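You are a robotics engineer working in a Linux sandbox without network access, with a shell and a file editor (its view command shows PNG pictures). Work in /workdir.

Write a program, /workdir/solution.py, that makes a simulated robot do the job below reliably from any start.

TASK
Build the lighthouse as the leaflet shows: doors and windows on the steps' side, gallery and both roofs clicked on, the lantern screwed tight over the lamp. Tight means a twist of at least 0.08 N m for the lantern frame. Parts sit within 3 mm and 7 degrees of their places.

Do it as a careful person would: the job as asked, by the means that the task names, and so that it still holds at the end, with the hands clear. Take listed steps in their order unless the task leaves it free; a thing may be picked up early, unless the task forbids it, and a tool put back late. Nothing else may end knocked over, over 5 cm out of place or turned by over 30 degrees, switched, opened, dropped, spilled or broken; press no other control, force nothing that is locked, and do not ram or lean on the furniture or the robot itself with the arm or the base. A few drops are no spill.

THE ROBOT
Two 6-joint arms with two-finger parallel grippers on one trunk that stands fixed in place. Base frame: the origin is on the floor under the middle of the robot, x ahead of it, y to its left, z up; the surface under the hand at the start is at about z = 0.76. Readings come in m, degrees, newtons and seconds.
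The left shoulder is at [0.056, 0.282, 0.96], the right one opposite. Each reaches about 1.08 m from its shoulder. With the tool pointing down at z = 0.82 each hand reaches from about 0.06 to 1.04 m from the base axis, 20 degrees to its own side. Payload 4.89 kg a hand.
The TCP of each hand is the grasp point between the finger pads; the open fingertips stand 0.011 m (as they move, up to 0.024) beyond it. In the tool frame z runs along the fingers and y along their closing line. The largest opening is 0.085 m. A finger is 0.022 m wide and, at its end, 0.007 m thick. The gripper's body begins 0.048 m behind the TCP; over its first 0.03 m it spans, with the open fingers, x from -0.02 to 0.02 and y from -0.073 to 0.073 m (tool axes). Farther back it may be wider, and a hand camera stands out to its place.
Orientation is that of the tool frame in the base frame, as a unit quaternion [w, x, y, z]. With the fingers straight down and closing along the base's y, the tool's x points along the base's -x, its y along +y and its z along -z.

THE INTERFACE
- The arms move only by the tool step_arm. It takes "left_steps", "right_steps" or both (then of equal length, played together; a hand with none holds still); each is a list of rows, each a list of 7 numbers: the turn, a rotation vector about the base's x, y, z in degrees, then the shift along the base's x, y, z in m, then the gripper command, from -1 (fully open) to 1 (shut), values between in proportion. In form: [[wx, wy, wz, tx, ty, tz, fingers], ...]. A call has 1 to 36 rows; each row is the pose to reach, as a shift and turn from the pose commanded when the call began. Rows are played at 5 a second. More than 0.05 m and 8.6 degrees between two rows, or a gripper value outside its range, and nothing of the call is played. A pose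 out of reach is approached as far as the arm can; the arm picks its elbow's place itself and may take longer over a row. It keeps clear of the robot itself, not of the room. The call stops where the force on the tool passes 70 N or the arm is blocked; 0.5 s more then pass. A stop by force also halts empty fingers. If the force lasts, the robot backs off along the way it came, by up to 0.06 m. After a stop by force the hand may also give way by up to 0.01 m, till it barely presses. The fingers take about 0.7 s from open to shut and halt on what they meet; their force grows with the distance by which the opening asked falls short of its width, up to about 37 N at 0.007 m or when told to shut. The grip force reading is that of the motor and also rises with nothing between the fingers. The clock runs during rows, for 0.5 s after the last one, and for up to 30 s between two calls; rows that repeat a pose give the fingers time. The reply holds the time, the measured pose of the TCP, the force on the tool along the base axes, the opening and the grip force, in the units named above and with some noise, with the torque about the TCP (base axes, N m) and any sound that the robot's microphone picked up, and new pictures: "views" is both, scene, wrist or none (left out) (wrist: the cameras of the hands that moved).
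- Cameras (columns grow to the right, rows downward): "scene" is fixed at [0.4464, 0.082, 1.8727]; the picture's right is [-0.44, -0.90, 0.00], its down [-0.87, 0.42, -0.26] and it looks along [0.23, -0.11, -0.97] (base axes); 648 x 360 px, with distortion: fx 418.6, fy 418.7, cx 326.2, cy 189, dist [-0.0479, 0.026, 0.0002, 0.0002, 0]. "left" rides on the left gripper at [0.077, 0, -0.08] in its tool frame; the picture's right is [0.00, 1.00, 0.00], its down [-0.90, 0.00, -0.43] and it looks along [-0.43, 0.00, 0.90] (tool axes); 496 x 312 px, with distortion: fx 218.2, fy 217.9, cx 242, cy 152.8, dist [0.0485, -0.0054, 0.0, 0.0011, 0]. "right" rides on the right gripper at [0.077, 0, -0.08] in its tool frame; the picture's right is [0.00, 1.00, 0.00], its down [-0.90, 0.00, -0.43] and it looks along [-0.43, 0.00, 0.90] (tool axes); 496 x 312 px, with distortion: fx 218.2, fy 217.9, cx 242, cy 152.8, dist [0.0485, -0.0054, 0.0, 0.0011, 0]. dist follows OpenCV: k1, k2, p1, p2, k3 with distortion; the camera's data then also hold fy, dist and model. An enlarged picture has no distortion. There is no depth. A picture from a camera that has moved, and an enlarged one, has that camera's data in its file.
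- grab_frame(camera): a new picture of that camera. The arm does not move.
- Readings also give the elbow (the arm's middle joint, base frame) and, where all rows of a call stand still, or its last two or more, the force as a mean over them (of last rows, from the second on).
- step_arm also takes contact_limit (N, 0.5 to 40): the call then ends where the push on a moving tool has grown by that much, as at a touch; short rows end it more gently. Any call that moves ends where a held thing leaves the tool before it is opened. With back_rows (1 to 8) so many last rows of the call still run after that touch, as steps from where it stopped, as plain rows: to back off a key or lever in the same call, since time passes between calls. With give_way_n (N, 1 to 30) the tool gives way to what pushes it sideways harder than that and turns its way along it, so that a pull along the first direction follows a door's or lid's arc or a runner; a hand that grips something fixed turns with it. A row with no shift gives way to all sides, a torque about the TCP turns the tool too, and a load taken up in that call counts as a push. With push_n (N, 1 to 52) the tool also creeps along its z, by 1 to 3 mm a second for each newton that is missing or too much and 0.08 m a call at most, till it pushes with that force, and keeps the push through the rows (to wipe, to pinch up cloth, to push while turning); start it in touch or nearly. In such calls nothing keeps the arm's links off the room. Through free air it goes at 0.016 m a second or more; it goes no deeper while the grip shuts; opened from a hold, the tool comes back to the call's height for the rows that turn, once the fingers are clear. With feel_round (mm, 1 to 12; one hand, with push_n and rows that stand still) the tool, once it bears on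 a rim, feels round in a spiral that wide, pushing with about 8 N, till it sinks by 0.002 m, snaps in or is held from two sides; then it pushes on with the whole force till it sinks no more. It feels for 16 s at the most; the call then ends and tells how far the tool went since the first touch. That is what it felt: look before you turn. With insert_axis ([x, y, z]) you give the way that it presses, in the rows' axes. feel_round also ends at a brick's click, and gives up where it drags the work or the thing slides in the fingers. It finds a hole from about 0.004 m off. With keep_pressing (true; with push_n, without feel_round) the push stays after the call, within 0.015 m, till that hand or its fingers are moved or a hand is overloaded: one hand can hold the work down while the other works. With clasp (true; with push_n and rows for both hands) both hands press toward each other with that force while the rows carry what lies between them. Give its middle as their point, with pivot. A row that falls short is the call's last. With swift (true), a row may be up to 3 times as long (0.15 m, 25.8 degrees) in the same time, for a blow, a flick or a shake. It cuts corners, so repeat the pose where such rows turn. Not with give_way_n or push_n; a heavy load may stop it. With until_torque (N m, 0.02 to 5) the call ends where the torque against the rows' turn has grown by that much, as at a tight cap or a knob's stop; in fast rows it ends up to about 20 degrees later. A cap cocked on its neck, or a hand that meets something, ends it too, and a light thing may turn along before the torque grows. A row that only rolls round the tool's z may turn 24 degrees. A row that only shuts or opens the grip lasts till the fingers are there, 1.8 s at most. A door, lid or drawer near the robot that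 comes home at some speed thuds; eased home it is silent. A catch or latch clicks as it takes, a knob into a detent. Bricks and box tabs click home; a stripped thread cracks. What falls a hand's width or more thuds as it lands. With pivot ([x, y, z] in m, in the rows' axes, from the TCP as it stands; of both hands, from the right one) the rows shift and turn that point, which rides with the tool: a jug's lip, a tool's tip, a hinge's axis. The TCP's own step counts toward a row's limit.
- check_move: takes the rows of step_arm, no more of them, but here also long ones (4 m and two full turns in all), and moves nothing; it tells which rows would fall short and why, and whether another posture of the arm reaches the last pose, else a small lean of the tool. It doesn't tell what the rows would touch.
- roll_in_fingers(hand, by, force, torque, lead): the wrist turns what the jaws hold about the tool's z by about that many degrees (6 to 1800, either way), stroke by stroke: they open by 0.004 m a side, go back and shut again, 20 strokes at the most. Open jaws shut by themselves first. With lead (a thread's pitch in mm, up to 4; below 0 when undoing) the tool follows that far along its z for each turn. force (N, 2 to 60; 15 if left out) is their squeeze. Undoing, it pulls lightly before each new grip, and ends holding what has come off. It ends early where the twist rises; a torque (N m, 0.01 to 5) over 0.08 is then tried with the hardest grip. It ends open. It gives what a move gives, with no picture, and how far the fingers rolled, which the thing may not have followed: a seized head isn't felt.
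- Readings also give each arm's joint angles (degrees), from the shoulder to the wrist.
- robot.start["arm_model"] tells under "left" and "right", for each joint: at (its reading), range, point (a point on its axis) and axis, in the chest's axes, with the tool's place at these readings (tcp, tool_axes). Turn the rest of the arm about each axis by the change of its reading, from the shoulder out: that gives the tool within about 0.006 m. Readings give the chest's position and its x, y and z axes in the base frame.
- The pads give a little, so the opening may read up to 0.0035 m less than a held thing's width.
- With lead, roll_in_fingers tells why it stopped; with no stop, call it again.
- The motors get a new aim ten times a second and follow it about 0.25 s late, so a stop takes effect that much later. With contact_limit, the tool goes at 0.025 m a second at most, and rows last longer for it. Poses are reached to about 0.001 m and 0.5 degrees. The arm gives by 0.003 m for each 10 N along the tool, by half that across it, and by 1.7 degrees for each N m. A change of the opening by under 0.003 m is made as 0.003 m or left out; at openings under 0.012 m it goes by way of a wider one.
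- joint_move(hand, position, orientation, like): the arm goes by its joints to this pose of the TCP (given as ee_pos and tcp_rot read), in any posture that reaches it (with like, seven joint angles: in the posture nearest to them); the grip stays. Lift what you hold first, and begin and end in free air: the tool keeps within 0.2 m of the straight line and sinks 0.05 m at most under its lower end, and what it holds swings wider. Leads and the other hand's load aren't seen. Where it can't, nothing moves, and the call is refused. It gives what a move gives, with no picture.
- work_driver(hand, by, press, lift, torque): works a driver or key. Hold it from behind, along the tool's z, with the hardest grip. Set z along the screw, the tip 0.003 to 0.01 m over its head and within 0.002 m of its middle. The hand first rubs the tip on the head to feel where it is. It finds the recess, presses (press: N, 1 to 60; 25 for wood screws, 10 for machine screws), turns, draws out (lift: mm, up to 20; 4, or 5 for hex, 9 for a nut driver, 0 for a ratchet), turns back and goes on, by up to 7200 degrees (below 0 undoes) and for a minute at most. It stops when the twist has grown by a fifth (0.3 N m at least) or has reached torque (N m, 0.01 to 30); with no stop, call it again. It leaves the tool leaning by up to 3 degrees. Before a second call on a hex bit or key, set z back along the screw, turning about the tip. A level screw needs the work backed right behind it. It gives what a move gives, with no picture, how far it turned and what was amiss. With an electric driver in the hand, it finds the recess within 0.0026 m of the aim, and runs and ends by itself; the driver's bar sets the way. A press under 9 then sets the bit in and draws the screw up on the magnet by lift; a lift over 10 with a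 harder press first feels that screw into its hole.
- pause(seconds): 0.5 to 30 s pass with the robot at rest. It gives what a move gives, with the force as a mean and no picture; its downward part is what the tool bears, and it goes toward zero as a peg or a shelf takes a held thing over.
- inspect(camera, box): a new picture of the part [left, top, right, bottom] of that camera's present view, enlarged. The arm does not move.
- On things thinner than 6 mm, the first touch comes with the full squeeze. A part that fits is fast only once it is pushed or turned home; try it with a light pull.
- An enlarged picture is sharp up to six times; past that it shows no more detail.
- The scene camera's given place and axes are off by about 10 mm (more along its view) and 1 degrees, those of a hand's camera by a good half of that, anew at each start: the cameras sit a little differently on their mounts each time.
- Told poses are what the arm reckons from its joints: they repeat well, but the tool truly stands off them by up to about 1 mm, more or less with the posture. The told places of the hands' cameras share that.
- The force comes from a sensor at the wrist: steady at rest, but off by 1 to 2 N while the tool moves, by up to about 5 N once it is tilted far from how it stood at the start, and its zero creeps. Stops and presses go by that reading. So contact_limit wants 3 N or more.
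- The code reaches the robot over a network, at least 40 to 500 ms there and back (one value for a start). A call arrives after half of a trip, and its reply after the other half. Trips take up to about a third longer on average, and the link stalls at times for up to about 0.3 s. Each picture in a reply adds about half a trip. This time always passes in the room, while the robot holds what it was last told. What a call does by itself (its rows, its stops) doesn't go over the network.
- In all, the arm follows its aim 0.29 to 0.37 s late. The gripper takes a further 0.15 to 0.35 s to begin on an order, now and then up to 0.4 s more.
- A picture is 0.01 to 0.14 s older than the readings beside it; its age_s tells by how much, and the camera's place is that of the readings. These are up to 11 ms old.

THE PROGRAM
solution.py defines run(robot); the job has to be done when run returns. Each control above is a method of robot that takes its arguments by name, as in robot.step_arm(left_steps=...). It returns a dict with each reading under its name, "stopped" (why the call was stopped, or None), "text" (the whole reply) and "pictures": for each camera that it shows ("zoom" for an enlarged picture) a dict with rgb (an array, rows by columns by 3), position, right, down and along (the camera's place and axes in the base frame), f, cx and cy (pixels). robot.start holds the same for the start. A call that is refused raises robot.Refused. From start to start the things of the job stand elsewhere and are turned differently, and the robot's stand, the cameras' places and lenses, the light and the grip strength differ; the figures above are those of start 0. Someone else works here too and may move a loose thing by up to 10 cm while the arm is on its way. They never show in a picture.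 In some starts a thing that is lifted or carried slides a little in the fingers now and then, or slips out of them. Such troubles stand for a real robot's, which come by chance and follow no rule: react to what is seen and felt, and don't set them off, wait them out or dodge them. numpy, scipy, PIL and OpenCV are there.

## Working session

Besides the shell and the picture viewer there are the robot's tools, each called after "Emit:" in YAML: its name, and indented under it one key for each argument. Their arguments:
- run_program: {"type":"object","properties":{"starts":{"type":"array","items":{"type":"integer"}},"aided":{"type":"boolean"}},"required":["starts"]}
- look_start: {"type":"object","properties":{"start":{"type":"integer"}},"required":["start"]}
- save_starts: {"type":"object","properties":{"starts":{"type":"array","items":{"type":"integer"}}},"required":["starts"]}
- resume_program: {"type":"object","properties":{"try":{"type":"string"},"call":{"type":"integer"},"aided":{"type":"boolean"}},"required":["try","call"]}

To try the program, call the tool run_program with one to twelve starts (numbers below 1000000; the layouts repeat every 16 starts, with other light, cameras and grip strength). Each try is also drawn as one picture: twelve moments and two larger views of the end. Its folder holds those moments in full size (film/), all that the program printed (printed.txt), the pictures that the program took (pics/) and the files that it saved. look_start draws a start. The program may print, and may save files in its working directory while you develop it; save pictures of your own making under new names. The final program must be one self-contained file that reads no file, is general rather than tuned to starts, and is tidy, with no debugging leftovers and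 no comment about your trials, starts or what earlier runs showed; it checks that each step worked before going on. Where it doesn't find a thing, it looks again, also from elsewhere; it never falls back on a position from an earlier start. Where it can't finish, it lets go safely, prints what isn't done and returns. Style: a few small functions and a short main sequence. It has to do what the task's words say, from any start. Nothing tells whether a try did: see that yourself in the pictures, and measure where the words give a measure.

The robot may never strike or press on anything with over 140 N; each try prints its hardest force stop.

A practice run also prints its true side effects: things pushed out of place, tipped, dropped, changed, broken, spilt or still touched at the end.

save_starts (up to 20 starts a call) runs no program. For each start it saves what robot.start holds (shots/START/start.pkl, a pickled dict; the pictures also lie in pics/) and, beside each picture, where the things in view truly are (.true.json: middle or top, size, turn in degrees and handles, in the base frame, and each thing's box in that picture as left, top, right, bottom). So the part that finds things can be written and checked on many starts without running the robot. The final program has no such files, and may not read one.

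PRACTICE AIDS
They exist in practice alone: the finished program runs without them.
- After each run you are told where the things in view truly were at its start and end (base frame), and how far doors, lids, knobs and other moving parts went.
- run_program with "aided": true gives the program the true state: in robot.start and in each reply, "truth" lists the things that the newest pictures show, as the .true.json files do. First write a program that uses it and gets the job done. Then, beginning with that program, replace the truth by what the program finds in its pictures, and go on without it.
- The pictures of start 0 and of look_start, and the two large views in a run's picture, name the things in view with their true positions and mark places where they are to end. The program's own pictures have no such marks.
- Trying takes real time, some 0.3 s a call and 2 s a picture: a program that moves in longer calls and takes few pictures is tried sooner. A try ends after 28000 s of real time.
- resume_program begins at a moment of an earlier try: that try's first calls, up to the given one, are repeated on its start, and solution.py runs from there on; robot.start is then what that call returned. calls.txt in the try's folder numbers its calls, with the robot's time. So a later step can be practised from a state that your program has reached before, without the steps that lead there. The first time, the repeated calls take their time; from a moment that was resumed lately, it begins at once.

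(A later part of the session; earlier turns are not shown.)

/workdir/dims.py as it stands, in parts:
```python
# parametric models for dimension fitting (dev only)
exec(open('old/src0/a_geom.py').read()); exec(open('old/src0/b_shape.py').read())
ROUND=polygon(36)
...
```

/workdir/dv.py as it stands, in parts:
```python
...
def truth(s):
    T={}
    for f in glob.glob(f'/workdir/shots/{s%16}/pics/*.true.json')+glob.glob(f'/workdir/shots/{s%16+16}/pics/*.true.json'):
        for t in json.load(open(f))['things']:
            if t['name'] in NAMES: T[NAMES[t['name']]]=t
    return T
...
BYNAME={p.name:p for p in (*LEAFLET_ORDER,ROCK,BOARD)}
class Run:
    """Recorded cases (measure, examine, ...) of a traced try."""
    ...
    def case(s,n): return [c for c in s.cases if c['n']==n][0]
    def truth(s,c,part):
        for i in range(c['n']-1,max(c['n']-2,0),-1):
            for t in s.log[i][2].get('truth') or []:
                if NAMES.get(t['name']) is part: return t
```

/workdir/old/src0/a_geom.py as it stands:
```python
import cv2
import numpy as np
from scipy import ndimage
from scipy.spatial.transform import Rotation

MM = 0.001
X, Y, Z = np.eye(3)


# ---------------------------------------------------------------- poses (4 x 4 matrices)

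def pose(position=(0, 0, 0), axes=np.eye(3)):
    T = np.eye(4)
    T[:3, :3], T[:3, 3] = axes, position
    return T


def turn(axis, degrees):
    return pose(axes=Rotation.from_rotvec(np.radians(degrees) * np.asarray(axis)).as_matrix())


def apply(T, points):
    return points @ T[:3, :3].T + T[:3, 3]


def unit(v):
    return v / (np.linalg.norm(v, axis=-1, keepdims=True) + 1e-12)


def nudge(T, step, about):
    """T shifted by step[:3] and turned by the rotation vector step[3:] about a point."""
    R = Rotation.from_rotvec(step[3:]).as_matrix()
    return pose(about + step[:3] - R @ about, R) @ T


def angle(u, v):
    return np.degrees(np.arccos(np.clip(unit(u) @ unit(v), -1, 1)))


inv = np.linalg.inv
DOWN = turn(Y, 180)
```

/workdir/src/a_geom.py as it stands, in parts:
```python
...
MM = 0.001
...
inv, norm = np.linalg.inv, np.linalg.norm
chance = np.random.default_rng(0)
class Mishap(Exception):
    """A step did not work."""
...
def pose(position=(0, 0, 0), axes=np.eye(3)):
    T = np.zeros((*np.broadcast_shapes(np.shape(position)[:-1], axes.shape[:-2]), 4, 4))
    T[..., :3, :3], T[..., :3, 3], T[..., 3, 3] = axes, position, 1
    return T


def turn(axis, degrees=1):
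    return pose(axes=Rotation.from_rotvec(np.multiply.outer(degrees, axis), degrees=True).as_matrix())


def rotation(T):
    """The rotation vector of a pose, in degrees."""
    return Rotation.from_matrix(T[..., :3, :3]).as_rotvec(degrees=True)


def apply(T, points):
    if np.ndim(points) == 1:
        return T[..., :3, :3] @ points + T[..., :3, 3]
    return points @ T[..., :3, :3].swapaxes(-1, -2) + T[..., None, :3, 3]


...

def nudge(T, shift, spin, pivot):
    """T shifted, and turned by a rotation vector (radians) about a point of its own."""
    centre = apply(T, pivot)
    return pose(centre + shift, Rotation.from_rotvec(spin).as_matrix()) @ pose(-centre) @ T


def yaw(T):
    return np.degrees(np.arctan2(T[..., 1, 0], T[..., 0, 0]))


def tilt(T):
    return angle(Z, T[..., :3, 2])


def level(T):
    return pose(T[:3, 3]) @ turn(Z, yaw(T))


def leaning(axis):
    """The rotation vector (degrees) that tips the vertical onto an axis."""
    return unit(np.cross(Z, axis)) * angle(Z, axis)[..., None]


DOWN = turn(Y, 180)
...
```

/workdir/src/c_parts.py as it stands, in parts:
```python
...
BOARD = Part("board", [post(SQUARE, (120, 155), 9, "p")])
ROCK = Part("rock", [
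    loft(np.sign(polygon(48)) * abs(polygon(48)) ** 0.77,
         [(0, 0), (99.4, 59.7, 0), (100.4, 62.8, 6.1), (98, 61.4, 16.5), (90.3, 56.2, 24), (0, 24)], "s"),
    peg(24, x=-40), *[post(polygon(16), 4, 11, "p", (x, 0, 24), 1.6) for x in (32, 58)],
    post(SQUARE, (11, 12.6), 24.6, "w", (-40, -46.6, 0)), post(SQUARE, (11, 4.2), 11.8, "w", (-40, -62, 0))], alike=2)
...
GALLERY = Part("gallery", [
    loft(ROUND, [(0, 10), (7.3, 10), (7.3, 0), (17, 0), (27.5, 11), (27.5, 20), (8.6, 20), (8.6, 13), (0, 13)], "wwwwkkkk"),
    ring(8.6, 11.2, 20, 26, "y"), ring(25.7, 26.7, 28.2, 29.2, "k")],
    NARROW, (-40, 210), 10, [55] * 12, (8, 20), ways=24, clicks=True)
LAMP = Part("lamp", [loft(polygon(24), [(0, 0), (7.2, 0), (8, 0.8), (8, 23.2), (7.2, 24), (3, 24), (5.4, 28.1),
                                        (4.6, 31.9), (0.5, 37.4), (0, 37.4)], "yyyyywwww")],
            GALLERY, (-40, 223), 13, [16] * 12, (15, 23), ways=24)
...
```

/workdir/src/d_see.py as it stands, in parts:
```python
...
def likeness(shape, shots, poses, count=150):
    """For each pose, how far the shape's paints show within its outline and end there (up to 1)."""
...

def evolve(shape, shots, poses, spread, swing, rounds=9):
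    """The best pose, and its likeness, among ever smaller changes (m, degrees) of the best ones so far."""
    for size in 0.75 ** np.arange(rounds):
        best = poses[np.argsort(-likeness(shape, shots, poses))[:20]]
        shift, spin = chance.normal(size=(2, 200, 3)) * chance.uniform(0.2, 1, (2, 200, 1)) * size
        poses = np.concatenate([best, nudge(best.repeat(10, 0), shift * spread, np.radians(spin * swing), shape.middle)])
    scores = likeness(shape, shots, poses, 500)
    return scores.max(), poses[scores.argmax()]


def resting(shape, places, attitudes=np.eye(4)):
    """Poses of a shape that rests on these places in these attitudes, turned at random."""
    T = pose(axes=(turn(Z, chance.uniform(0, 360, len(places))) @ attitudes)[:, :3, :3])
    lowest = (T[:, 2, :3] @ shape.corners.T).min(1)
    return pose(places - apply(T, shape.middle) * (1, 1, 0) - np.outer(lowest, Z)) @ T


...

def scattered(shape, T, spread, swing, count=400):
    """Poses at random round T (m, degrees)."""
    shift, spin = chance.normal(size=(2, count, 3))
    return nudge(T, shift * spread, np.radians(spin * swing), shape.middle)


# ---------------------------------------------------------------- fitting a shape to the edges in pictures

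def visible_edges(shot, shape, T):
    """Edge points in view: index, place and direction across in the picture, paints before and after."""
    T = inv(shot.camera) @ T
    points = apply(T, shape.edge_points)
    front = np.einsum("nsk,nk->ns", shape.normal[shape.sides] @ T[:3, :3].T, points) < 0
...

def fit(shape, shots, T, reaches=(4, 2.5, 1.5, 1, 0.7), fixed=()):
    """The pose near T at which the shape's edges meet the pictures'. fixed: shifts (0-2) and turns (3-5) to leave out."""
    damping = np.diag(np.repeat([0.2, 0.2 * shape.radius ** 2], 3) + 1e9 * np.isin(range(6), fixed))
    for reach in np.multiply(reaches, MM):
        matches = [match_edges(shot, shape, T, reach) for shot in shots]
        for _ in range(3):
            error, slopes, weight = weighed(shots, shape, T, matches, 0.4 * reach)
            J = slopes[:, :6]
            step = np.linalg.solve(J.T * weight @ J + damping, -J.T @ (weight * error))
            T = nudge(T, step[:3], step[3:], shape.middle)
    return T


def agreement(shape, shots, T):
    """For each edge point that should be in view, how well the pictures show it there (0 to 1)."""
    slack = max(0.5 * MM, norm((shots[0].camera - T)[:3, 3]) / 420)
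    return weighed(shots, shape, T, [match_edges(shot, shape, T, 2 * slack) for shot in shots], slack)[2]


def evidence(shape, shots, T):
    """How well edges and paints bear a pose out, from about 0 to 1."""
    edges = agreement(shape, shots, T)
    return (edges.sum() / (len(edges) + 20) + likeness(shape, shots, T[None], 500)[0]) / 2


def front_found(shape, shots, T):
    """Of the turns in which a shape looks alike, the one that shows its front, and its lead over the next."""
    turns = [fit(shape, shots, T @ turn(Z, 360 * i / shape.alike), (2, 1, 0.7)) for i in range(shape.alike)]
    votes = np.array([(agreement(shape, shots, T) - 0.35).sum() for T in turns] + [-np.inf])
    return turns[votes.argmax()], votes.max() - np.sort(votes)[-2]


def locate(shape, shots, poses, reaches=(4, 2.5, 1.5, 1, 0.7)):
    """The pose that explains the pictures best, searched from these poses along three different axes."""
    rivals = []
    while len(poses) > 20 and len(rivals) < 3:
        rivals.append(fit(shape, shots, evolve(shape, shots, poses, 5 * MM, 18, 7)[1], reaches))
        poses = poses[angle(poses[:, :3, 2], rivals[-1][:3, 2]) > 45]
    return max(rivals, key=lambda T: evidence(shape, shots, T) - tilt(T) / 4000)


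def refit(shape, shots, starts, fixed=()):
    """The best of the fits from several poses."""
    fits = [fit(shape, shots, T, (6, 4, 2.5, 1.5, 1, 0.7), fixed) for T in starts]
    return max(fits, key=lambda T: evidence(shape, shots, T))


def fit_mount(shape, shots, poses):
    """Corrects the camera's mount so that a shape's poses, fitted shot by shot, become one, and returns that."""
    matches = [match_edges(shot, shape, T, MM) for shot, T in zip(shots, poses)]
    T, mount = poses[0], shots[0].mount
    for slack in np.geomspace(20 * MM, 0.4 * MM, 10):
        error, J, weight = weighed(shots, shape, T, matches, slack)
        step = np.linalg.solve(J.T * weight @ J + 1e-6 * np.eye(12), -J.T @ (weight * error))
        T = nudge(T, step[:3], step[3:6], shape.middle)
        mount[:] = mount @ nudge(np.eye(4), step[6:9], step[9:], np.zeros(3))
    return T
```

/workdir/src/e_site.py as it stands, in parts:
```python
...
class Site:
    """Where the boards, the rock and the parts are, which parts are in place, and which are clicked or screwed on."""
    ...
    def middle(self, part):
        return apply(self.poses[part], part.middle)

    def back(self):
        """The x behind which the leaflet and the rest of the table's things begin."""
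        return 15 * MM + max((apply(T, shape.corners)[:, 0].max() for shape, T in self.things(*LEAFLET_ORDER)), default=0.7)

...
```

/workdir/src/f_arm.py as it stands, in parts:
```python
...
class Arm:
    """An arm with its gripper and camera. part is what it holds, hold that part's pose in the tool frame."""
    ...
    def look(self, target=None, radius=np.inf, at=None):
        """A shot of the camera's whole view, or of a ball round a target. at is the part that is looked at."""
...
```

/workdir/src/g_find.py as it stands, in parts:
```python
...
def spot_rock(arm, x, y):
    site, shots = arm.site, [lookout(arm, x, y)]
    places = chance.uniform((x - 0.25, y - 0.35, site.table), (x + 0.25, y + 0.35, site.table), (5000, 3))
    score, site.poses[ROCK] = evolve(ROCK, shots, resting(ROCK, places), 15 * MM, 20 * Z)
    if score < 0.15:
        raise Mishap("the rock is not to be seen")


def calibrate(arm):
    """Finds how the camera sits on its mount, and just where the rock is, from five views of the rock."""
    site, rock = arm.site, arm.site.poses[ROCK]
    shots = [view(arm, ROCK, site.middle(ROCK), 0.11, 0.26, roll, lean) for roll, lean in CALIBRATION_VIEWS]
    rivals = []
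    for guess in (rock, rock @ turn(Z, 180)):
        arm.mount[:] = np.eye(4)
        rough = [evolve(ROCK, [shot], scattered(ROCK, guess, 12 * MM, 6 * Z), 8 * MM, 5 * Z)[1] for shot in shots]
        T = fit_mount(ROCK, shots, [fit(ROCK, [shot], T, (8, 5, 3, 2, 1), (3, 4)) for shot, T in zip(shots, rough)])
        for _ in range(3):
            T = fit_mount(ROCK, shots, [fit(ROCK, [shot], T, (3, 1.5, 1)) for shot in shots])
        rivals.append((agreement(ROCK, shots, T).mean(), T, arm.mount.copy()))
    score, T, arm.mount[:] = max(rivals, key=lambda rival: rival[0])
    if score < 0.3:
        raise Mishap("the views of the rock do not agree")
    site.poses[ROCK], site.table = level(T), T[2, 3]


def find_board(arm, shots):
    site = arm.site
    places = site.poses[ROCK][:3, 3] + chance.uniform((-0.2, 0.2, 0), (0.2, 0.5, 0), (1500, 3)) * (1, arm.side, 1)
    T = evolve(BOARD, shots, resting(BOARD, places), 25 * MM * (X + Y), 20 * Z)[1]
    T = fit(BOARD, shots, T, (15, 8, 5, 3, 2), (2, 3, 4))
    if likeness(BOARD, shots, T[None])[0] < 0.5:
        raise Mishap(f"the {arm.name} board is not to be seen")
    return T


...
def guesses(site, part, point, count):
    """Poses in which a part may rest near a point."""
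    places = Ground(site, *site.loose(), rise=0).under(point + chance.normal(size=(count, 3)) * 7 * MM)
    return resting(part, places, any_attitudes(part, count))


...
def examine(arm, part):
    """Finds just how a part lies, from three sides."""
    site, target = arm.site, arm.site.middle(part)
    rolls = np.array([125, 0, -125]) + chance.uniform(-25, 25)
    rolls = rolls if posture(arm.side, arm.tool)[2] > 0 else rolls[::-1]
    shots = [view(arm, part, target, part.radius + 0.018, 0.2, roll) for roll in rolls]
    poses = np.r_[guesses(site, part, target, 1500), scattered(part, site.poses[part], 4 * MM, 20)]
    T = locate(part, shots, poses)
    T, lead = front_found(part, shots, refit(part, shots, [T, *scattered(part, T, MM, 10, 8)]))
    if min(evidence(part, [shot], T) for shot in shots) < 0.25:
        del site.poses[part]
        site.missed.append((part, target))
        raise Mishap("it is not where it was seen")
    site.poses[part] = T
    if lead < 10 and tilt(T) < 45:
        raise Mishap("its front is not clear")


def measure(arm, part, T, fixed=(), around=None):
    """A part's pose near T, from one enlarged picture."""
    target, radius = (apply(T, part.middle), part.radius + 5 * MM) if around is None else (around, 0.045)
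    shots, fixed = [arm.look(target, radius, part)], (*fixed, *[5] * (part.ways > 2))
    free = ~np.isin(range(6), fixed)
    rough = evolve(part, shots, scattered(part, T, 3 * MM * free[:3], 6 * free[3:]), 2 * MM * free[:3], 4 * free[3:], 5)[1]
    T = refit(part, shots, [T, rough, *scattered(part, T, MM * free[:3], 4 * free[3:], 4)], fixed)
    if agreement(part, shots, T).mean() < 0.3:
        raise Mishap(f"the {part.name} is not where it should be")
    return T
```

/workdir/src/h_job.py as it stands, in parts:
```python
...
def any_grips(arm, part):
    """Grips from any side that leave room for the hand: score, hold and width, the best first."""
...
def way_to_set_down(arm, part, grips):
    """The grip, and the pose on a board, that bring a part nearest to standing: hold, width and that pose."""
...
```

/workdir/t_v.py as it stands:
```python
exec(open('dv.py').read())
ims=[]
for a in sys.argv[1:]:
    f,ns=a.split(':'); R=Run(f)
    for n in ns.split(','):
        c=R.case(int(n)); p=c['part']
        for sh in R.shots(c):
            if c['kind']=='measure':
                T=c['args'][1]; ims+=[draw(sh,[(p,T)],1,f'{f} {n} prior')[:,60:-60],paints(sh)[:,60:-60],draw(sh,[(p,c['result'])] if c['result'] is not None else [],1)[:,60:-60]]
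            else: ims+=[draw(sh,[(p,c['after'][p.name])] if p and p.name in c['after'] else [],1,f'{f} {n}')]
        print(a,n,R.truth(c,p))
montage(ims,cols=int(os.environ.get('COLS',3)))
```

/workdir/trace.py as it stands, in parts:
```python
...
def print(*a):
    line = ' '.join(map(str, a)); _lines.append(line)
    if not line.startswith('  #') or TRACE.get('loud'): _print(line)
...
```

View /workdir/v/a.png

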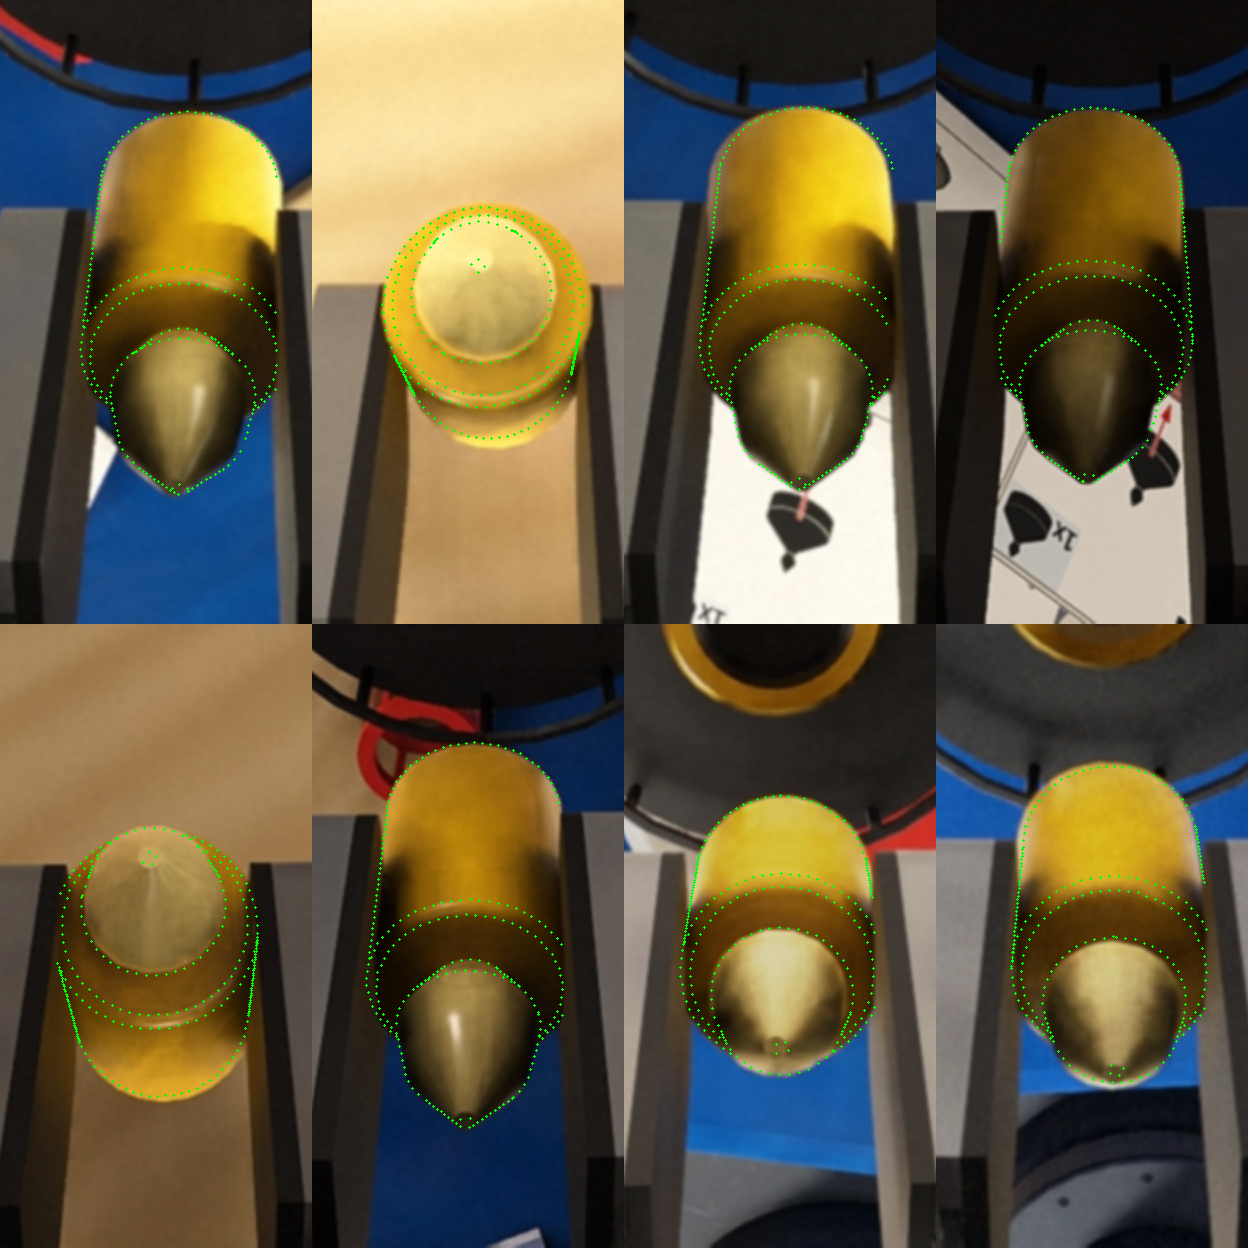

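```bash
cd /workdir && cp -r src old/src_013 && python - <<'E'
def sub(f,*pairs):
    s=open('src/'+f).read()
    for a,b in pairs:
        assert s.count(a)==1,(f,a,s.count(a)); s=s.replace(a,b)
    open('src/'+f,'w').write(s)
sub('a_geom.py',('''def nudge(T, shift, spin, pivot):
    """T shifted, and turned by a rotation vector (radians) about a point of its own."""
    centre = apply(T, pivot)
    return pose(centre + shift, Rotation.from_rotvec(spin).as_matrix()) @ pose(-centre) @ T
''','''def nudge(T, step, pivot):
    """T changed by a step: a shift, and a rotation vector (radians) about a point of its own."""
    centre = apply(T, pivot)
    return pose(centre + step[..., :3], Rotation.from_rotvec(step[..., 3:]).as_matrix()) @ pose(-centre) @ T


def step_between(start, T, pivot):
    return np.r_[apply(T, pivot) - apply(start, pivot), np.radians(rotation(T @ inv(start)))]


def leeway(sideways, upward, lean, spin):
    """How far a pose may be off (mm, degrees), as the sizes of a step."""
    return np.r_[np.multiply([sideways, sideways, upward], MM), np.radians([lean, lean, spin])] + 1e-7
'''))
sub('c_parts.py',('"yyyyywwww"','"yyyyypppp"'))
sub('d_see.py',('''def evolve(shape, shots, poses, spread, swing, rounds=9):
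    """The best pose, and its likeness, among ever smaller changes (m, degrees) of the best ones so far."""''','''def evolve(shape, shots, poses, spread, rounds=9):
    """The best pose, and its likeness, among ever smaller changes of the best ones so far."""'''),
('''        shift, spin = chance.normal(size=(2, 200, 3)) * chance.uniform(0.2, 1, (2, 200, 1)) * size
        poses = np.concatenate([best, nudge(best.repeat(10, 0), shift * spread, np.radians(spin * swing), shape.middle)])
''','''        sizes = size * spread * chance.uniform(0.2, 1, (200, 2)).repeat(3, 1)
        poses = np.r_[best, scattered(shape, best.repeat(10, 0), sizes, 200)]
'''),
('''def scattered(shape, T, spread, swing, count=400):
    """Poses at random round T (m, degrees)."""
    shift, spin = chance.normal(size=(2, count, 3))
    return nudge(T, shift * spread, np.radians(spin * swing), shape.middle)
''','''def scattered(shape, T, spread, count=400):
    """Poses at random round T."""
    return nudge(T, chance.normal(size=(count, 6)) * spread, shape.middle)
'''),
('''def fit(shape, shots, T, reaches=(4, 2.5, 1.5, 1, 0.7), fixed=()):
    """The pose near T at which the shape's edges meet the pictures'. fixed: shifts (0-2) and turns (3-5) to leave out."""
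    damping = np.diag(np.repeat([0.2, 0.2 * shape.radius ** 2], 3) + 1e9 * np.isin(range(6), fixed))
''','''def fit(shape, shots, T, reaches=(4, 2.5, 1.5, 1, 0.7), spread=FREE, expected=None):
    """The pose near T at which the shape's edges meet the pictures'. A small spread draws it toward the expected one."""
    pull, expected = (MM / spread) ** 2, T if expected is None else expected
    damping = np.diag(np.repeat([0.2, 0.2 * shape.radius ** 2], 3) + pull)
'''),
('''            step = np.linalg.solve(J.T * weight @ J + damping, -J.T @ (weight * error))
            T = nudge(T, step[:3], step[3:], shape.middle)
''','''            urge = J.T @ (weight * error) + pull * step_between(expected, T, shape.middle)
            T = nudge(T, -np.linalg.solve(J.T * weight @ J + damping, urge), shape.middle)
'''),
('evolve(shape, shots, poses, 5 * MM, 18, 7)','evolve(shape, shots, poses, leeway(5, 5, 18, 18), 7)'),
('''def refit(shape, shots, starts, fixed=()):
    """The best of the fits from several poses."""
    fits = [fit(shape, shots, T, (6, 4, 2.5, 1.5, 1, 0.7), fixed) for T in starts]
    return max(fits, key=lambda T: evidence(shape, shots, T))
''','''def refit(shape, shots, T):
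    """The best of the fits from several poses round T."""
    starts = [T, *scattered(shape, T, leeway(1, 1, 10, 10), 8)]
    fits = [fit(shape, shots, T, (6, 4, 2.5, 1.5, 1, 0.7)) for T in starts]
    return max(fits, key=lambda T: evidence(shape, shots, T))


def likeliest(shape, shots, expected, spread):
    """The best fit within about this spread of the expected pose, unless one farther off is much better."""
    near = [fit(shape, shots, T, spread=spread, expected=expected) for T in [expected, *scattered(shape, expected, spread, 6)]]
    far = [fit(shape, shots, evolve(shape, shots, scattered(shape, expected, k * spread), k * spread / 2, 6)[1], spread=k * spread)
           for k in (2, 6)]

    def surprise(T):
        return np.log1p(np.sum((step_between(expected, T, shape.middle) / spread) ** 2))
    return max(near + far, key=lambda T: clarity(shape, shots, T) - 0.03 * surprise(T))
'''),
('''def evidence(shape, shots, T):
    """How well edges and paints bear a pose out, from about 0 to 1."""
    edges = agreement(shape, shots, T)
    return (edges.sum() / (len(edges) + 20) + likeness(shape, shots, T[None], 500)[0]) / 2
''','''def clarity(shape, shots, T):
    """How well the edges bear a pose out, from 0 to 1."""
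    edges = agreement(shape, shots, T)
    return edges.sum() / (len(edges) + 20)


def evidence(shape, shots, T):
    """How well edges and paints together bear a pose out."""
    return (clarity(shape, shots, T) + likeness(shape, shots, T[None], 500)[0]) / 2
'''),
('''        T = nudge(T, step[:3], step[3:6], shape.middle)
        mount[:] = mount @ nudge(np.eye(4), step[6:9], step[9:], np.zeros(3))''','''        T = nudge(T, step[:6], shape.middle)
        mount[:] = mount @ nudge(np.eye(4), step[6:], np.zeros(3))'''),
('''to the edges in pictures

''','''to the edges in pictures

FREE, UPRIGHT, FLAT = leeway(30, 30, 90, 90), leeway(30, 30, 0, 90), leeway(30, 0, 0, 90)


'''))
sub('g_find.py',('resting(ROCK, places), 15 * MM, 20 * Z)','resting(ROCK, places), leeway(15, 15, 0, 20))'),
('scattered(ROCK, guess, 12 * MM, 6 * Z), 8 * MM, 5 * Z)','scattered(ROCK, guess, leeway(12, 12, 0, 6)), leeway(8, 8, 0, 5))'),
('(8, 5, 3, 2, 1), (3, 4))','(8, 5, 3, 2, 1), UPRIGHT)'),
('(agreement(ROCK, shots, T).mean(), T,','(clarity(ROCK, shots, T), T,'),
('(1500, 3)) * (1, arm.side, 1)','(5000, 3)) * (1, arm.side, 1)'),
('resting(BOARD, places), 25 * MM * (X + Y), 20 * Z)','resting(BOARD, places), leeway(25, 0, 0, 20))'),
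('(15, 8, 5, 3, 2), (2, 3, 4))','(15, 8, 5, 3, 2), FLAT)'),
('if likeness(BOARD, shots, T[None])[0] < 0.5:','if evidence(BOARD, shots, T) < 0.33:'),
('scattered(part, site.poses[part], 4 * MM, 20)','scattered(part, site.poses[part], leeway(4, 4, 20, 20))'),
('''    T = locate(part, shots, poses)
    T, lead = front_found(part, shots, refit(part, shots, [T, *scattered(part, T, MM, 10, 8)]))
''','''    T, lead = front_found(part, shots, refit(part, shots, locate(part, shots, poses)))
'''))
s=open('src/g_find.py').read()
s=s[:s.index('def measure(')]+'''def measure(arm, part, expected, spread, around=None):
    """A part's pose near the expected one, from an enlarged picture of the part, or of what is around a point of it."""
    target, radius = (apply(expected, part.middle), part.radius + 5 * MM) if around is None else (around, 0.045)
    shots = [arm.look(target, radius, part)]
    T = likeliest(part, shots, expected, spread)
    if clarity(part, shots, T) < 0.27:
        raise Mishap(f"the {part.name} is not where it should be")
    return T
'''
open('src/g_find.py','w').write(s)
E
cat > t_m.py <<'E'
exec(open('dv.py').read())
def spread_of(c):
    a=c['args']
    if len(a)>2 and np.shape(a[2])==(6,) and isinstance(a[2],np.ndarray): return a[2],'new'
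    if c['held']==c['part'].name: return leeway(1.2,3,1.5,3),'held'
    if len(a)>3: return leeway(1.5,0,0,0),'base'
    if len(a)>2: return (leeway(1.5,1.5,0,0) if c['part'] is GALLERY else leeway(1,0,0,8)),'twist'
    if norm(a[1][:2,3]-(c['poses']['rock']@c['part'].seat)[:2,3])<.005: return leeway(1,2,1.5,4),'placed'
    return leeway(1.5,.5,.5,2),'pre'
for f in sys.argv[2:]:
    R=Run(f)
    for c in R.cases:
        if c['kind']!='measure': continue
        p,T=c['part'],c['args'][1]; sp,kind=spread_of(c)
        if not any(k in kind+p.name for k in sys.argv[1].split(',')): continue
        if kind=='placed': T=pose([*T[:2,3],(c['poses']['rock']@p.seat)[2,3]])@turn(Z,yaw(T))
        sh=R.shots(c); r=likeliest(p,sh,T,sp); A=level(c['tool']@DOWN)[:3,:3]; t=R.truth(c,p)
        tr=((np.array(t['centre'])-apply(T,p.middle))@A/MM).round(1) if t else None
        print(f[-2:],c['n'],kind,p.name[:9],((apply(r,p.middle)-apply(T,p.middle))@A/MM).round(1),(rotation(r@inv(T))@A).round(0),'%.2f'%clarity(p,sh,r),'true',tr,t and t['tilt'])
E
export OMP_NUM_THREADS=1; (python t_m.py lamp,pointed 013_start16 013_start22 013_start29 > o1.txt &  python t_m.py lamp,pointed 013_start21 013_start23 > o2.txt; wait); cat o1.txt o2.txt | sed 's/  */ /g'
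```

```text
16 232 pre lamp [ 0.1 0.7 -0.1] [ 0. 0. -0.] 0.68 true [-0.6 0.5 -0.9] 0
16 237 held lamp [ 0.2 1.4 -0. ] [ 1. 0. -0.] 0.44 true [-0.1 1.2 -0.5] 1
16 283 held lamp [-0.2 -0.1 -0.6] [-1. 0. -0.] 0.40 true [ -3.2 -10.7 3.3] 28
16 293 placed lamp [0.5 0.6 2.8] [-0. 0. -0.] 0.18 true [ -5.7 -82.2 -234.5] 90
16 326 pre lamp [-0.9 1.1 0.2] [ 0. -0. -0.] 0.61 true [-0.4 0.7 -1.5] 90
16 352 pre lamp [-0. 0.7 0.2] [ 0. 0. -1.] 0.41 true [-13.4 -0.5 -2. ] 90
16 378 pre lamp [-1.2 1.1 -0.3] [-0. -0. 0.] 0.52 true [13. 0.6 -1.4] 90
16 384 held lamp [-1.7 0.5 -0.4] [ 1. -0. 0.] 0.58 true [ -0.9 -0.3 -12.9] 178
16 397 pre lamp [0.2 1.3 0.1] [ 0. -0. 0.] 0.70 true [0.5 0.3 0. ] 90
16 403 held lamp [-0.4 0.7 0.2] [ 1. -1. -0.] 0.63 true [-0.8 -0.2 0.1] 2
16 416 pre lamp [-0.1 0.6 -0. ] [-1. -0. -0.] 0.70 true [-0.4 -0.4 -1.2] 0
16 421 held lamp [ 0.1 1.4 -0.7] [-1. 0. 0.] 0.49 true [-0.3 0.1 -0.3] 1
16 431 placed lamp [-0.4 -0.5 -2.2] [ 0. -0. -0.] 0.15 true [ -42.2 -79.8 -223.5] 34
16 455 pre lamp [-0. 1. 0.1] [ 0. -0. 0.] 0.58 true [ 0.5 -0.2 -0.5] 90
16 460 held lamp [-0. 1.5 -0.6] [ 0. -0. 0.] 0.56 true [ 0. 0.2 -0.6] 90
16 474 pre lamp [-0.4 0.7 0.1] [-0. -0. 1.] 0.69 true [-0.4 -1. -0.2] 90
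16 479 held lamp [-0.1 1.1 -0.2] [-0. -0. -0.] 0.58 true [-0.2 -0.4 0.5] 90
22 243 pre lamp [ 0.2 -0.4 -0.1] [ 0. 0. -0.] 0.64 true [ 0.6 -0.2 -2. ] 0
22 248 held lamp [ 0.4 0.9 -0.8] [ 1. 0. -0.] 0.61 true [ 0.3 0.5 -1.8] 1
22 257 placed lamp [-0.9 -0.3 0. ] [1. 0. 0.] 0.64 true [-0.2 -0.4 -0.3] 0
22 439 pre pointed r [-0. -0.2 -0.1] [ 0. -0. -0.] 0.71 true [-0.7 -0.1 -1.6] 0
22 444 held pointed r [-0.2 0.4 0. ] [ 0. 0. -0.] 0.62 true [-0.8 0.2 -2. ] 0
22 454 placed pointed r [-0.4 0.2 0.2] [0. 1. 0.] 0.66 true [-0.7 0.1 -2.5] 0
22 466 placed pointed r [-0.2 -0. -0.9] [-0. 0. -0.] 0.80 true [-0.8 0.3 -2.5] 0
22 482 placed pointed r [-0.5 0.2 -0.8] [-0. 0. -0.] 0.82 true [-1. -0.4 -2.5] 0
22 498 placed pointed r [-0.1 -0.1 -0.6] [-0. 0. -0.] 0.80 true [-0.2 -0.1 -2.5] 0
22 515 placed pointed r [-0.4 -0.2 -0.8] [-0. 0. 0.] 0.80 true [-0.3 0.4 -2.5] 0
22 531 placed pointed r [-0.4 0. -0.6] [ 0. -0. 0.] 0.81 true [-0.8 -0.1 -2.5] 0
29 264 pre lamp [-0.2 0. 0. ] [-0. 0. 0.] 0.60 true [ 0.2 -0.7 -0.7] 90
29 288 pre lamp [-0.3 -0.1 0. ] [0. 0. 0.] 0.59 true [ 0.3 -0.7 -0.6] 90
29 312 pre lamp [0.2 0.2 0. ] [-0. 0. -0.] 0.52 true [ 0.2 -0.6 -0.3] 90
21 241 pre lamp [-0. -0.1 -0.1] [ 0. -0. -0.] 0.71 true [-0.1 -0.4 -1.1] 0
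21 246 held lamp [ 0. -0.5 -1.5] [ 0. -0. -0.] 0.48 true [ 1. -1. -2.8] 0
21 292 held lamp [-0.3 0.1 -0.3] [-1. -0. -0.] 0.36 true [ -2.3 -10.2 3.9] 28
21 314 placed lamp [-1.1 -6.1 7. ] [30. 2. 4.] 0.73 true [-0.2 -6.1 6.2] 30
21 324 pre lamp [ 1.4 -0.3 0.3] [0. 0. 1.] 0.57 true [-1.1 -0.7 0.2] 30
21 329 held lamp [-0.4 -0.6 1.2] [ 0. 1. -0.] 0.45 true [-0.1 -0.3 -1.1] 10
21 338 pre lamp [-1.7 -0.2 -0. ] [-0. 0. -0.] 0.12 true [ -83.4 128.7 -233.8] 90
21 362 pre lamp [-0.9 0.3 0.2] [ 0. -0. 0.] 0.62 true [ 0.3 -0.3 0.9] 90
21 367 held lamp [-0.2 -0.1 -0.1] [-0. -0. 0.] 0.58 true [-0.2 -0.5 0.8] 91
21 380 pre lamp [-0.7 0.3 0.1] [ 0. -0. 1.] 0.70 true [-0.7 -0.3 1.6] 90
21 385 held lamp [-0.4 0.2 0.4] [ 0. -0. 0.] 0.52 true [-0.4 -0.3 1.6] 91
21 399 pre lamp [-0.5 0.5 0. ] [-0. -0. 1.] 0.70 true [-0.6 -0.4 1.3] 90
21 404 held lamp [-0.1 0.9 0.1] [-0. 0. 0.] 0.57 true [-0.1 0.6 1.4] 90
21 417 pre lamp [-0.3 0.2 0. ] [-0. -0. 0.] 0.71 true [ 0. -0.5 1.3] 90
21 422 held lamp [-0.3 0.7 0.5] [ 0. -0. 0.] 0.56 true [ 0.1 -0.1 1.6] 90
21 436 pre lamp [-0.5 0.2 0.1] [ 0. -0. 0.] 0.70 true [-0.4 -0. 1.4] 90
21 441 held lamp [-0.6 0. -0.3] [ 0. -1. -0.] 0.57 true [-0. -0.6 1. ] 91
21 456 pre lamp [-0.3 0.3 -0. ] [ 0. -0. 0.] 0.76 true [-0.1 -0.1 1.2] 90
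21 462 held lamp [ 0.1 -1. -1.1] [ 0. -1. 0.] 0.71 true [ 1.2 -0.2 0.1] 1
21 475 pre lamp [-0.2 0.3 -0. ] [-0. -0. 0.] 0.76 true [-0. -0.1 0.4] 0
21 480 held lamp [-0. 0.4 -0.1] [-0. 0. 0.] 0.49 true [-0.5 -0.2 1.1] 0
21 490 placed lamp [-1.1 0.1 -2.6] [ 0. -0. -0.] 0.29 true [11.5 -0.4 3.2] 70
23 317 pre lamp [0.2 1.4 0. ] [ 0. 0. -0.] 0.66 true [-0.4 0.5 -1. ] 0
23 322 held lamp [ 0.2 0.2 -0.9] [0. 1. 0.] 0.54 true [-0.1 -0.6 -0.2] 1
```

```bash
cd /workdir && cat > t_e.py <<'E'
exec(open('dv.py').read())
def site_of(c):
    site=Site(); site.poses={BYNAME[k]:T for k,T in c['poses'].items()}; site.boards=c['boards']; site.built=[BYNAME[k] for k in c['built']]; site.table=site.poses[ROCK][2,3]; return site
if __name__=='__main__':
  for f in sys.argv[2:]:
    R=Run(f)
    for c in R.cases:
        if c['kind']!='examine' or not any(k in c['part'].name for k in sys.argv[1].split(',')) or len(c['shots'])<3: continue
        p=c['part']; site=site_of(c); sh=R.shots(c); target=site.middle(p)
        poses = np.r_[guesses(site, p, target, 1500), scattered(p, site.poses[p], leeway(4, 4, 20, 20))]
        T, lead = front_found(p, sh, refit(p, sh, locate(p, sh, poses))); t=R.truth(c,p)
        print(f[-2:],c['n'],p.name[:9],t and ((np.array(t['centre'])-apply(T,p.middle))/MM).round(1),round(tilt(T)),t and t['tilt'],np.array([evidence(p,[s],T) for s in sh]),T[:3,2])
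E
export OMP_NUM_THREADS=1; (python t_e.py lamp 013_start16 013_start22 013_start29 > o1.txt &  python t_e.py lamp 013_start21 013_start23 > o2.txt; wait); cat o1.txt o2.txt | sed 's/  */ /g'
(python t_m.py cottage,plinth,drum,gallery,frame,rock 013_start16 013_start22 013_start29 > o1.txt &  python t_m.py cottage,plinth,drum,gallery,frame,rock 013_start21 013_start23 > o2.txt; wait); cat o1.txt o2.txt | python -c "
import sys,re,collections
D=collections.defaultdict(list)
for l in sys.stdin:
    m=re.match(r'(\d+) (\d+) (\w+) (.*?) \[(.*?)\] \[(.*?)\] ([\d.]+)',l); D[m[3],m[4]].append(m[7][1:])
    d=[abs(float(x)) for x in m[5].split()]; r=[abs(float(x)) for x in m[6].split()]
    if m[3]!='twist' and (max(d)>2.2 or max(r[:2])>1 or r[2]>2): print(re.sub(' +',' ',l),end='')
for k in sorted(D): print(*k,*sorted(D[k]))
"
```

```text
16 229 lamp [-0.3 -0.8 -0.9] 1 0 [0.55 0.57 0.52] [-0.01 0.01 1. ]
16 299 lamp [ 66.6 -53.6 -244. ] 33 90 [-0.05 0.13 -0. ] [-0.34 -0.43 0.84]
16 321 lamp [-0.7 -0.2 -1.4] 91 90 [0.51 0.44 0.63] [ 0.14 0.99 -0.02]
16 349 lamp [-0.6 -0. -1.1] 89 90 [0.5 0.49 0.55] [0.16 0.99 0.01]
16 374 lamp [-0.4 -0.4 -1. ] 91 90 [0.49 0.52 0.6 ] [ 0.15 0.99 -0.01]
16 394 lamp [0.2 0.5 0.1] 89 90 [0.53 0.51 0.56] [-0.8 -0.6 0.01]
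16 413 lamp [-0.2 -0.5 -1.3] 1 0 [0.47 0.53 0.55] [ 0.01 -0.01 1. ]
16 438 lamp [ 21.1 -93.9 -253.1] 36 90 [-0.09 0.17 0. ] [-0.39 -0.44 0.81]
16 451 lamp [ 0.2 0.5 -0.5] 90 90 [0.47 0.6 0.57] [-0.07 -1. -0. ]
16 471 lamp [-0.2 -1.1 -0.3] 89 90 [0.48 0.59 0.56] [-0.99 -0.17 0.02]
22 240 lamp [ 0. 0.6 -2. ] 0 0 [0.51 0.57 0.48] [-0.01 0. 1. ]
22 266 lamp [-1.2 -0.1 0.5] 0 0 [0.43 0.49 0.36] [ 0. -0. 1.]
29 261 lamp [ 0.1 -0.7 -0.6] 90 90 [0.54 0.58 0.56] [ 1. -0. 0.]
29 284 lamp [ 0.3 -0.8 -0.5] 90 90 [0.5 0.59 0.59] [ 1. -0. 0.]
29 309 lamp [ 0.1 -0.6 -0.3] 90 90 [0.52 0.57 0.57] [ 1. -0. 0.]
21 238 lamp [ 0.2 0.4 -1. ] 0 0 [0.65 0.64 0.59] [-0. -0. 1.]
21 320 lamp [ 0.7 0.4 -0.8] 30 30 [0.52 0.52 0.53] [ 0.4 -0.3 0.87]
21 345 lamp [-121.5 28.5 -242. ] 35 90 [0.07 0.07 0.02] [-0.45 -0.35 0.82]
21 358 lamp [-0.3 -0.3 0.9] 90 90 [0.57 0.62 0.61] [-0.06 1. 0. ]
21 377 lamp [-0.6 -0.4 1.6] 90 90 [0.64 0.6 0.64] [-0.96 -0.27 0.01]
21 396 lamp [-0.6 -0.4 1.3] 90 90 [0.64 0.63 0.66] [-1. 0.09 0.01]
21 414 lamp [ 0. -0.5 1.2] 89 90 [0.64 0.61 0.65] [-0.99 0.13 0.01]
21 432 lamp [-0.4 0. 1.4] 90 90 [0.6 0.62 0.63] [-0.99 0.11 0. ]
21 452 lamp [-0.1 -0.1 1.2] 89 90 [0.64 0.62 0.61] [-0.97 0.22 0.01]
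21 472 lamp [-0.1 0. 0.4] 0 0 [0.63 0.61 0.6 ] [-0. -0. 1.]
23 314 lamp [ 0.2 -0.7 -1.1] 1 0 [0.46 0.58 0.43] [-0.01 -0.02 1. ]
22 78 held cottage r [-0.4 -0.2 -4.7] [-2. -0. 1.] 0.75 true [-0.2 0.1 -5.6] 2
21 81 held cottage r [-0.2 -0.5 -0.7] [1. 6. 1.] 0.75 true [ 0.2 -0.4 -0.2] 1
23 54 held cottage [ 0.9 1. -0.5] [-0. 2. 0.] 0.70 true [ 1. -0.7 0. ] 1
23 106 held plinth [-1.5 0.9 -2.3] [ 0. -0. -1.] 0.80 true [-0.3 0.9 -2.1] 1
23 131 base plinth [ 0.5 2.7 -0. ] [-0. -0. 0.] 0.63 true [-0.8 1. -0.2] 0
23 181 held middle dr [-0.1 0.2 -3.4] [ 0. 0. -3.] 0.59 true [-0.7 0.2 -3.6] 0
23 233 held narrow dr [ 0.1 1.5 -0.2] [-3. 0. -1.] 0.60 true [-0.2 -0.2 -0.5] 90
base cottage .58 .64 .65 .67 .85
base gallery .61 .63 .65 .65 .65 .66 .66 .67 .68 .69
base lantern f .74
base middle dr .58 .61 .61 .62 .68
base narrow dr .55 .57 .58 .62 .71
base plinth .50 .54 .55 .61 .63
base rock .40 .43 .46 .52 .52 .53 .55 .55 .56 .58
base wide drum .52 .56 .58 .65 .65
held cottage .61 .66 .66 .70 .72
held cottage r .70 .73 .75 .75 .78
held gallery .67 .68 .69 .71 .74
held lantern f .83
held middle dr .55 .56 .56 .59 .61
held narrow dr .48 .48 .56 .58 .58 .60 .61 .64
held plinth .65 .76 .79 .80 .82
held wide drum .55 .57 .63 .63 .63
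placed cottage .67 .70 .70 .70 .78
placed cottage r .78 .82 .84 .84 .88
placed gallery .65 .68 .69 .71 .72 .73
placed lantern f .85
placed middle dr .62 .62 .65 .67 .71
placed narrow dr .63 .64 .66 .67 .74
placed plinth .63 .75 .77 .77 .78
placed wide drum .55 .67 .69 .70 .73
pre cottage .61 .64 .66 .72 .77
pre cottage r .81 .85 .88 .88 .89
pre gallery .63 .68 .68 .71 .78
pre lantern f .84
pre middle dr .56 .57 .58 .60 .63 .68
pre narrow dr .55 .55 .58 .62 .67 .68 .69 .69 .73
pre plinth .05 .72 .74 .78 .80 .86
pre wide drum .58 .62 .63 .64 .65
twist gallery .63 .64
twist middle dr .47 .55
twist narrow dr .56 .57
twist wide drum .52 .57
```

```bash
cd /workdir && export OMP_NUM_THREADS=1; python t_v.py 013_start21:81 013_start16:78 >/dev/null; cat > t_g.py <<'E'
exec(open('dv.py').read().replace("__main__","x")); exec(open('t_e.py').read().split("if __name__")[0].split('\n',1)[1])
class Rob: pass
for f,ns in [('013_start21',(358,377,396,414,432,452)),('013_start29',(261,)),('013_start16',(451,471))]:
    R=Run(f); rob=Rob(); rob.start=R.start
    for n in ns:
        c=R.case(n); c['poses']=c['after']; site=site_of(c); p=c['part']; arm=Arm(rob,site,c['arm'],1 if c['arm']=='left' else -1)
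        g=any_grips(arm,p); leans=np.array([norm(leaning((DOWN@h)[:3,2])) for s,h,w in g])
        h,w,goal=way_to_set_down(arm,p,g)
        print(f[-2:],n,site.middle(p),site.poses[p][:3,2],len(g),np.histogram(leans,range(30,151,10))[0],round(tilt(goal)),goal[:3,3],'back',round(site.back(),2))
E
python t_g.py
```

```text
21 358 [0.53 0.   0.77] [-0.06  1.    0.01] 33 [ 0  0  0  0  6 14  9  0  4  0  0  0] 90 [ 0.59 -0.2   0.78] back 0.79
21 377 [0.57 0.18 0.78] [-0.96 -0.26  0.01] 39 [ 0  1  1  3 11  7  8  6  0  2  0  0] 0 [0.57 0.21 0.77] back 0.79
21 396 [0.57 0.17 0.78] [-1.    0.1   0.01] 19 [0 0 0 1 1 5 7 2 3 0 0 0] 90 [0.6  0.19 0.78] back 0.79
21 414 [0.57 0.19 0.78] [-0.99  0.13  0.01] 15 [0 1 0 4 4 1 2 2 0 1 0 0] 0 [0.57 0.21 0.77] back 0.79
21 432 [0.59 0.22 0.78] [-0.99  0.11 -0.  ] 13 [0 0 0 0 3 3 4 1 2 0 0 0] 90 [0.6  0.24 0.78] back 0.79
21 452 [0.58 0.23 0.78] [-0.97  0.23  0.01] 19 [0 0 0 1 2 5 2 3 4 1 1 0] 90 [0.6  0.27 0.78] back 0.79
29 261 [ 0.81 -0.28  0.77] [ 1.   -0.    0.01] 16 [0 0 0 0 1 4 2 2 5 1 1 0] 90 [ 0.77 -0.37  0.78] back 0.82
16 451 [ 0.67 -0.06  0.77] [-0.07 -1.   -0.  ] 14 [0 1 1 2 2 4 4 0 0 0 0 0] 90 [ 0.65 -0.25  0.78] back 0.84
16 471 [ 0.64 -0.18  0.78] [-0.99 -0.16  0.01] 15 [0 1 0 0 3 5 2 2 1 1 0 0] 90 [ 0.67 -0.19  0.78] back 0.84
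```

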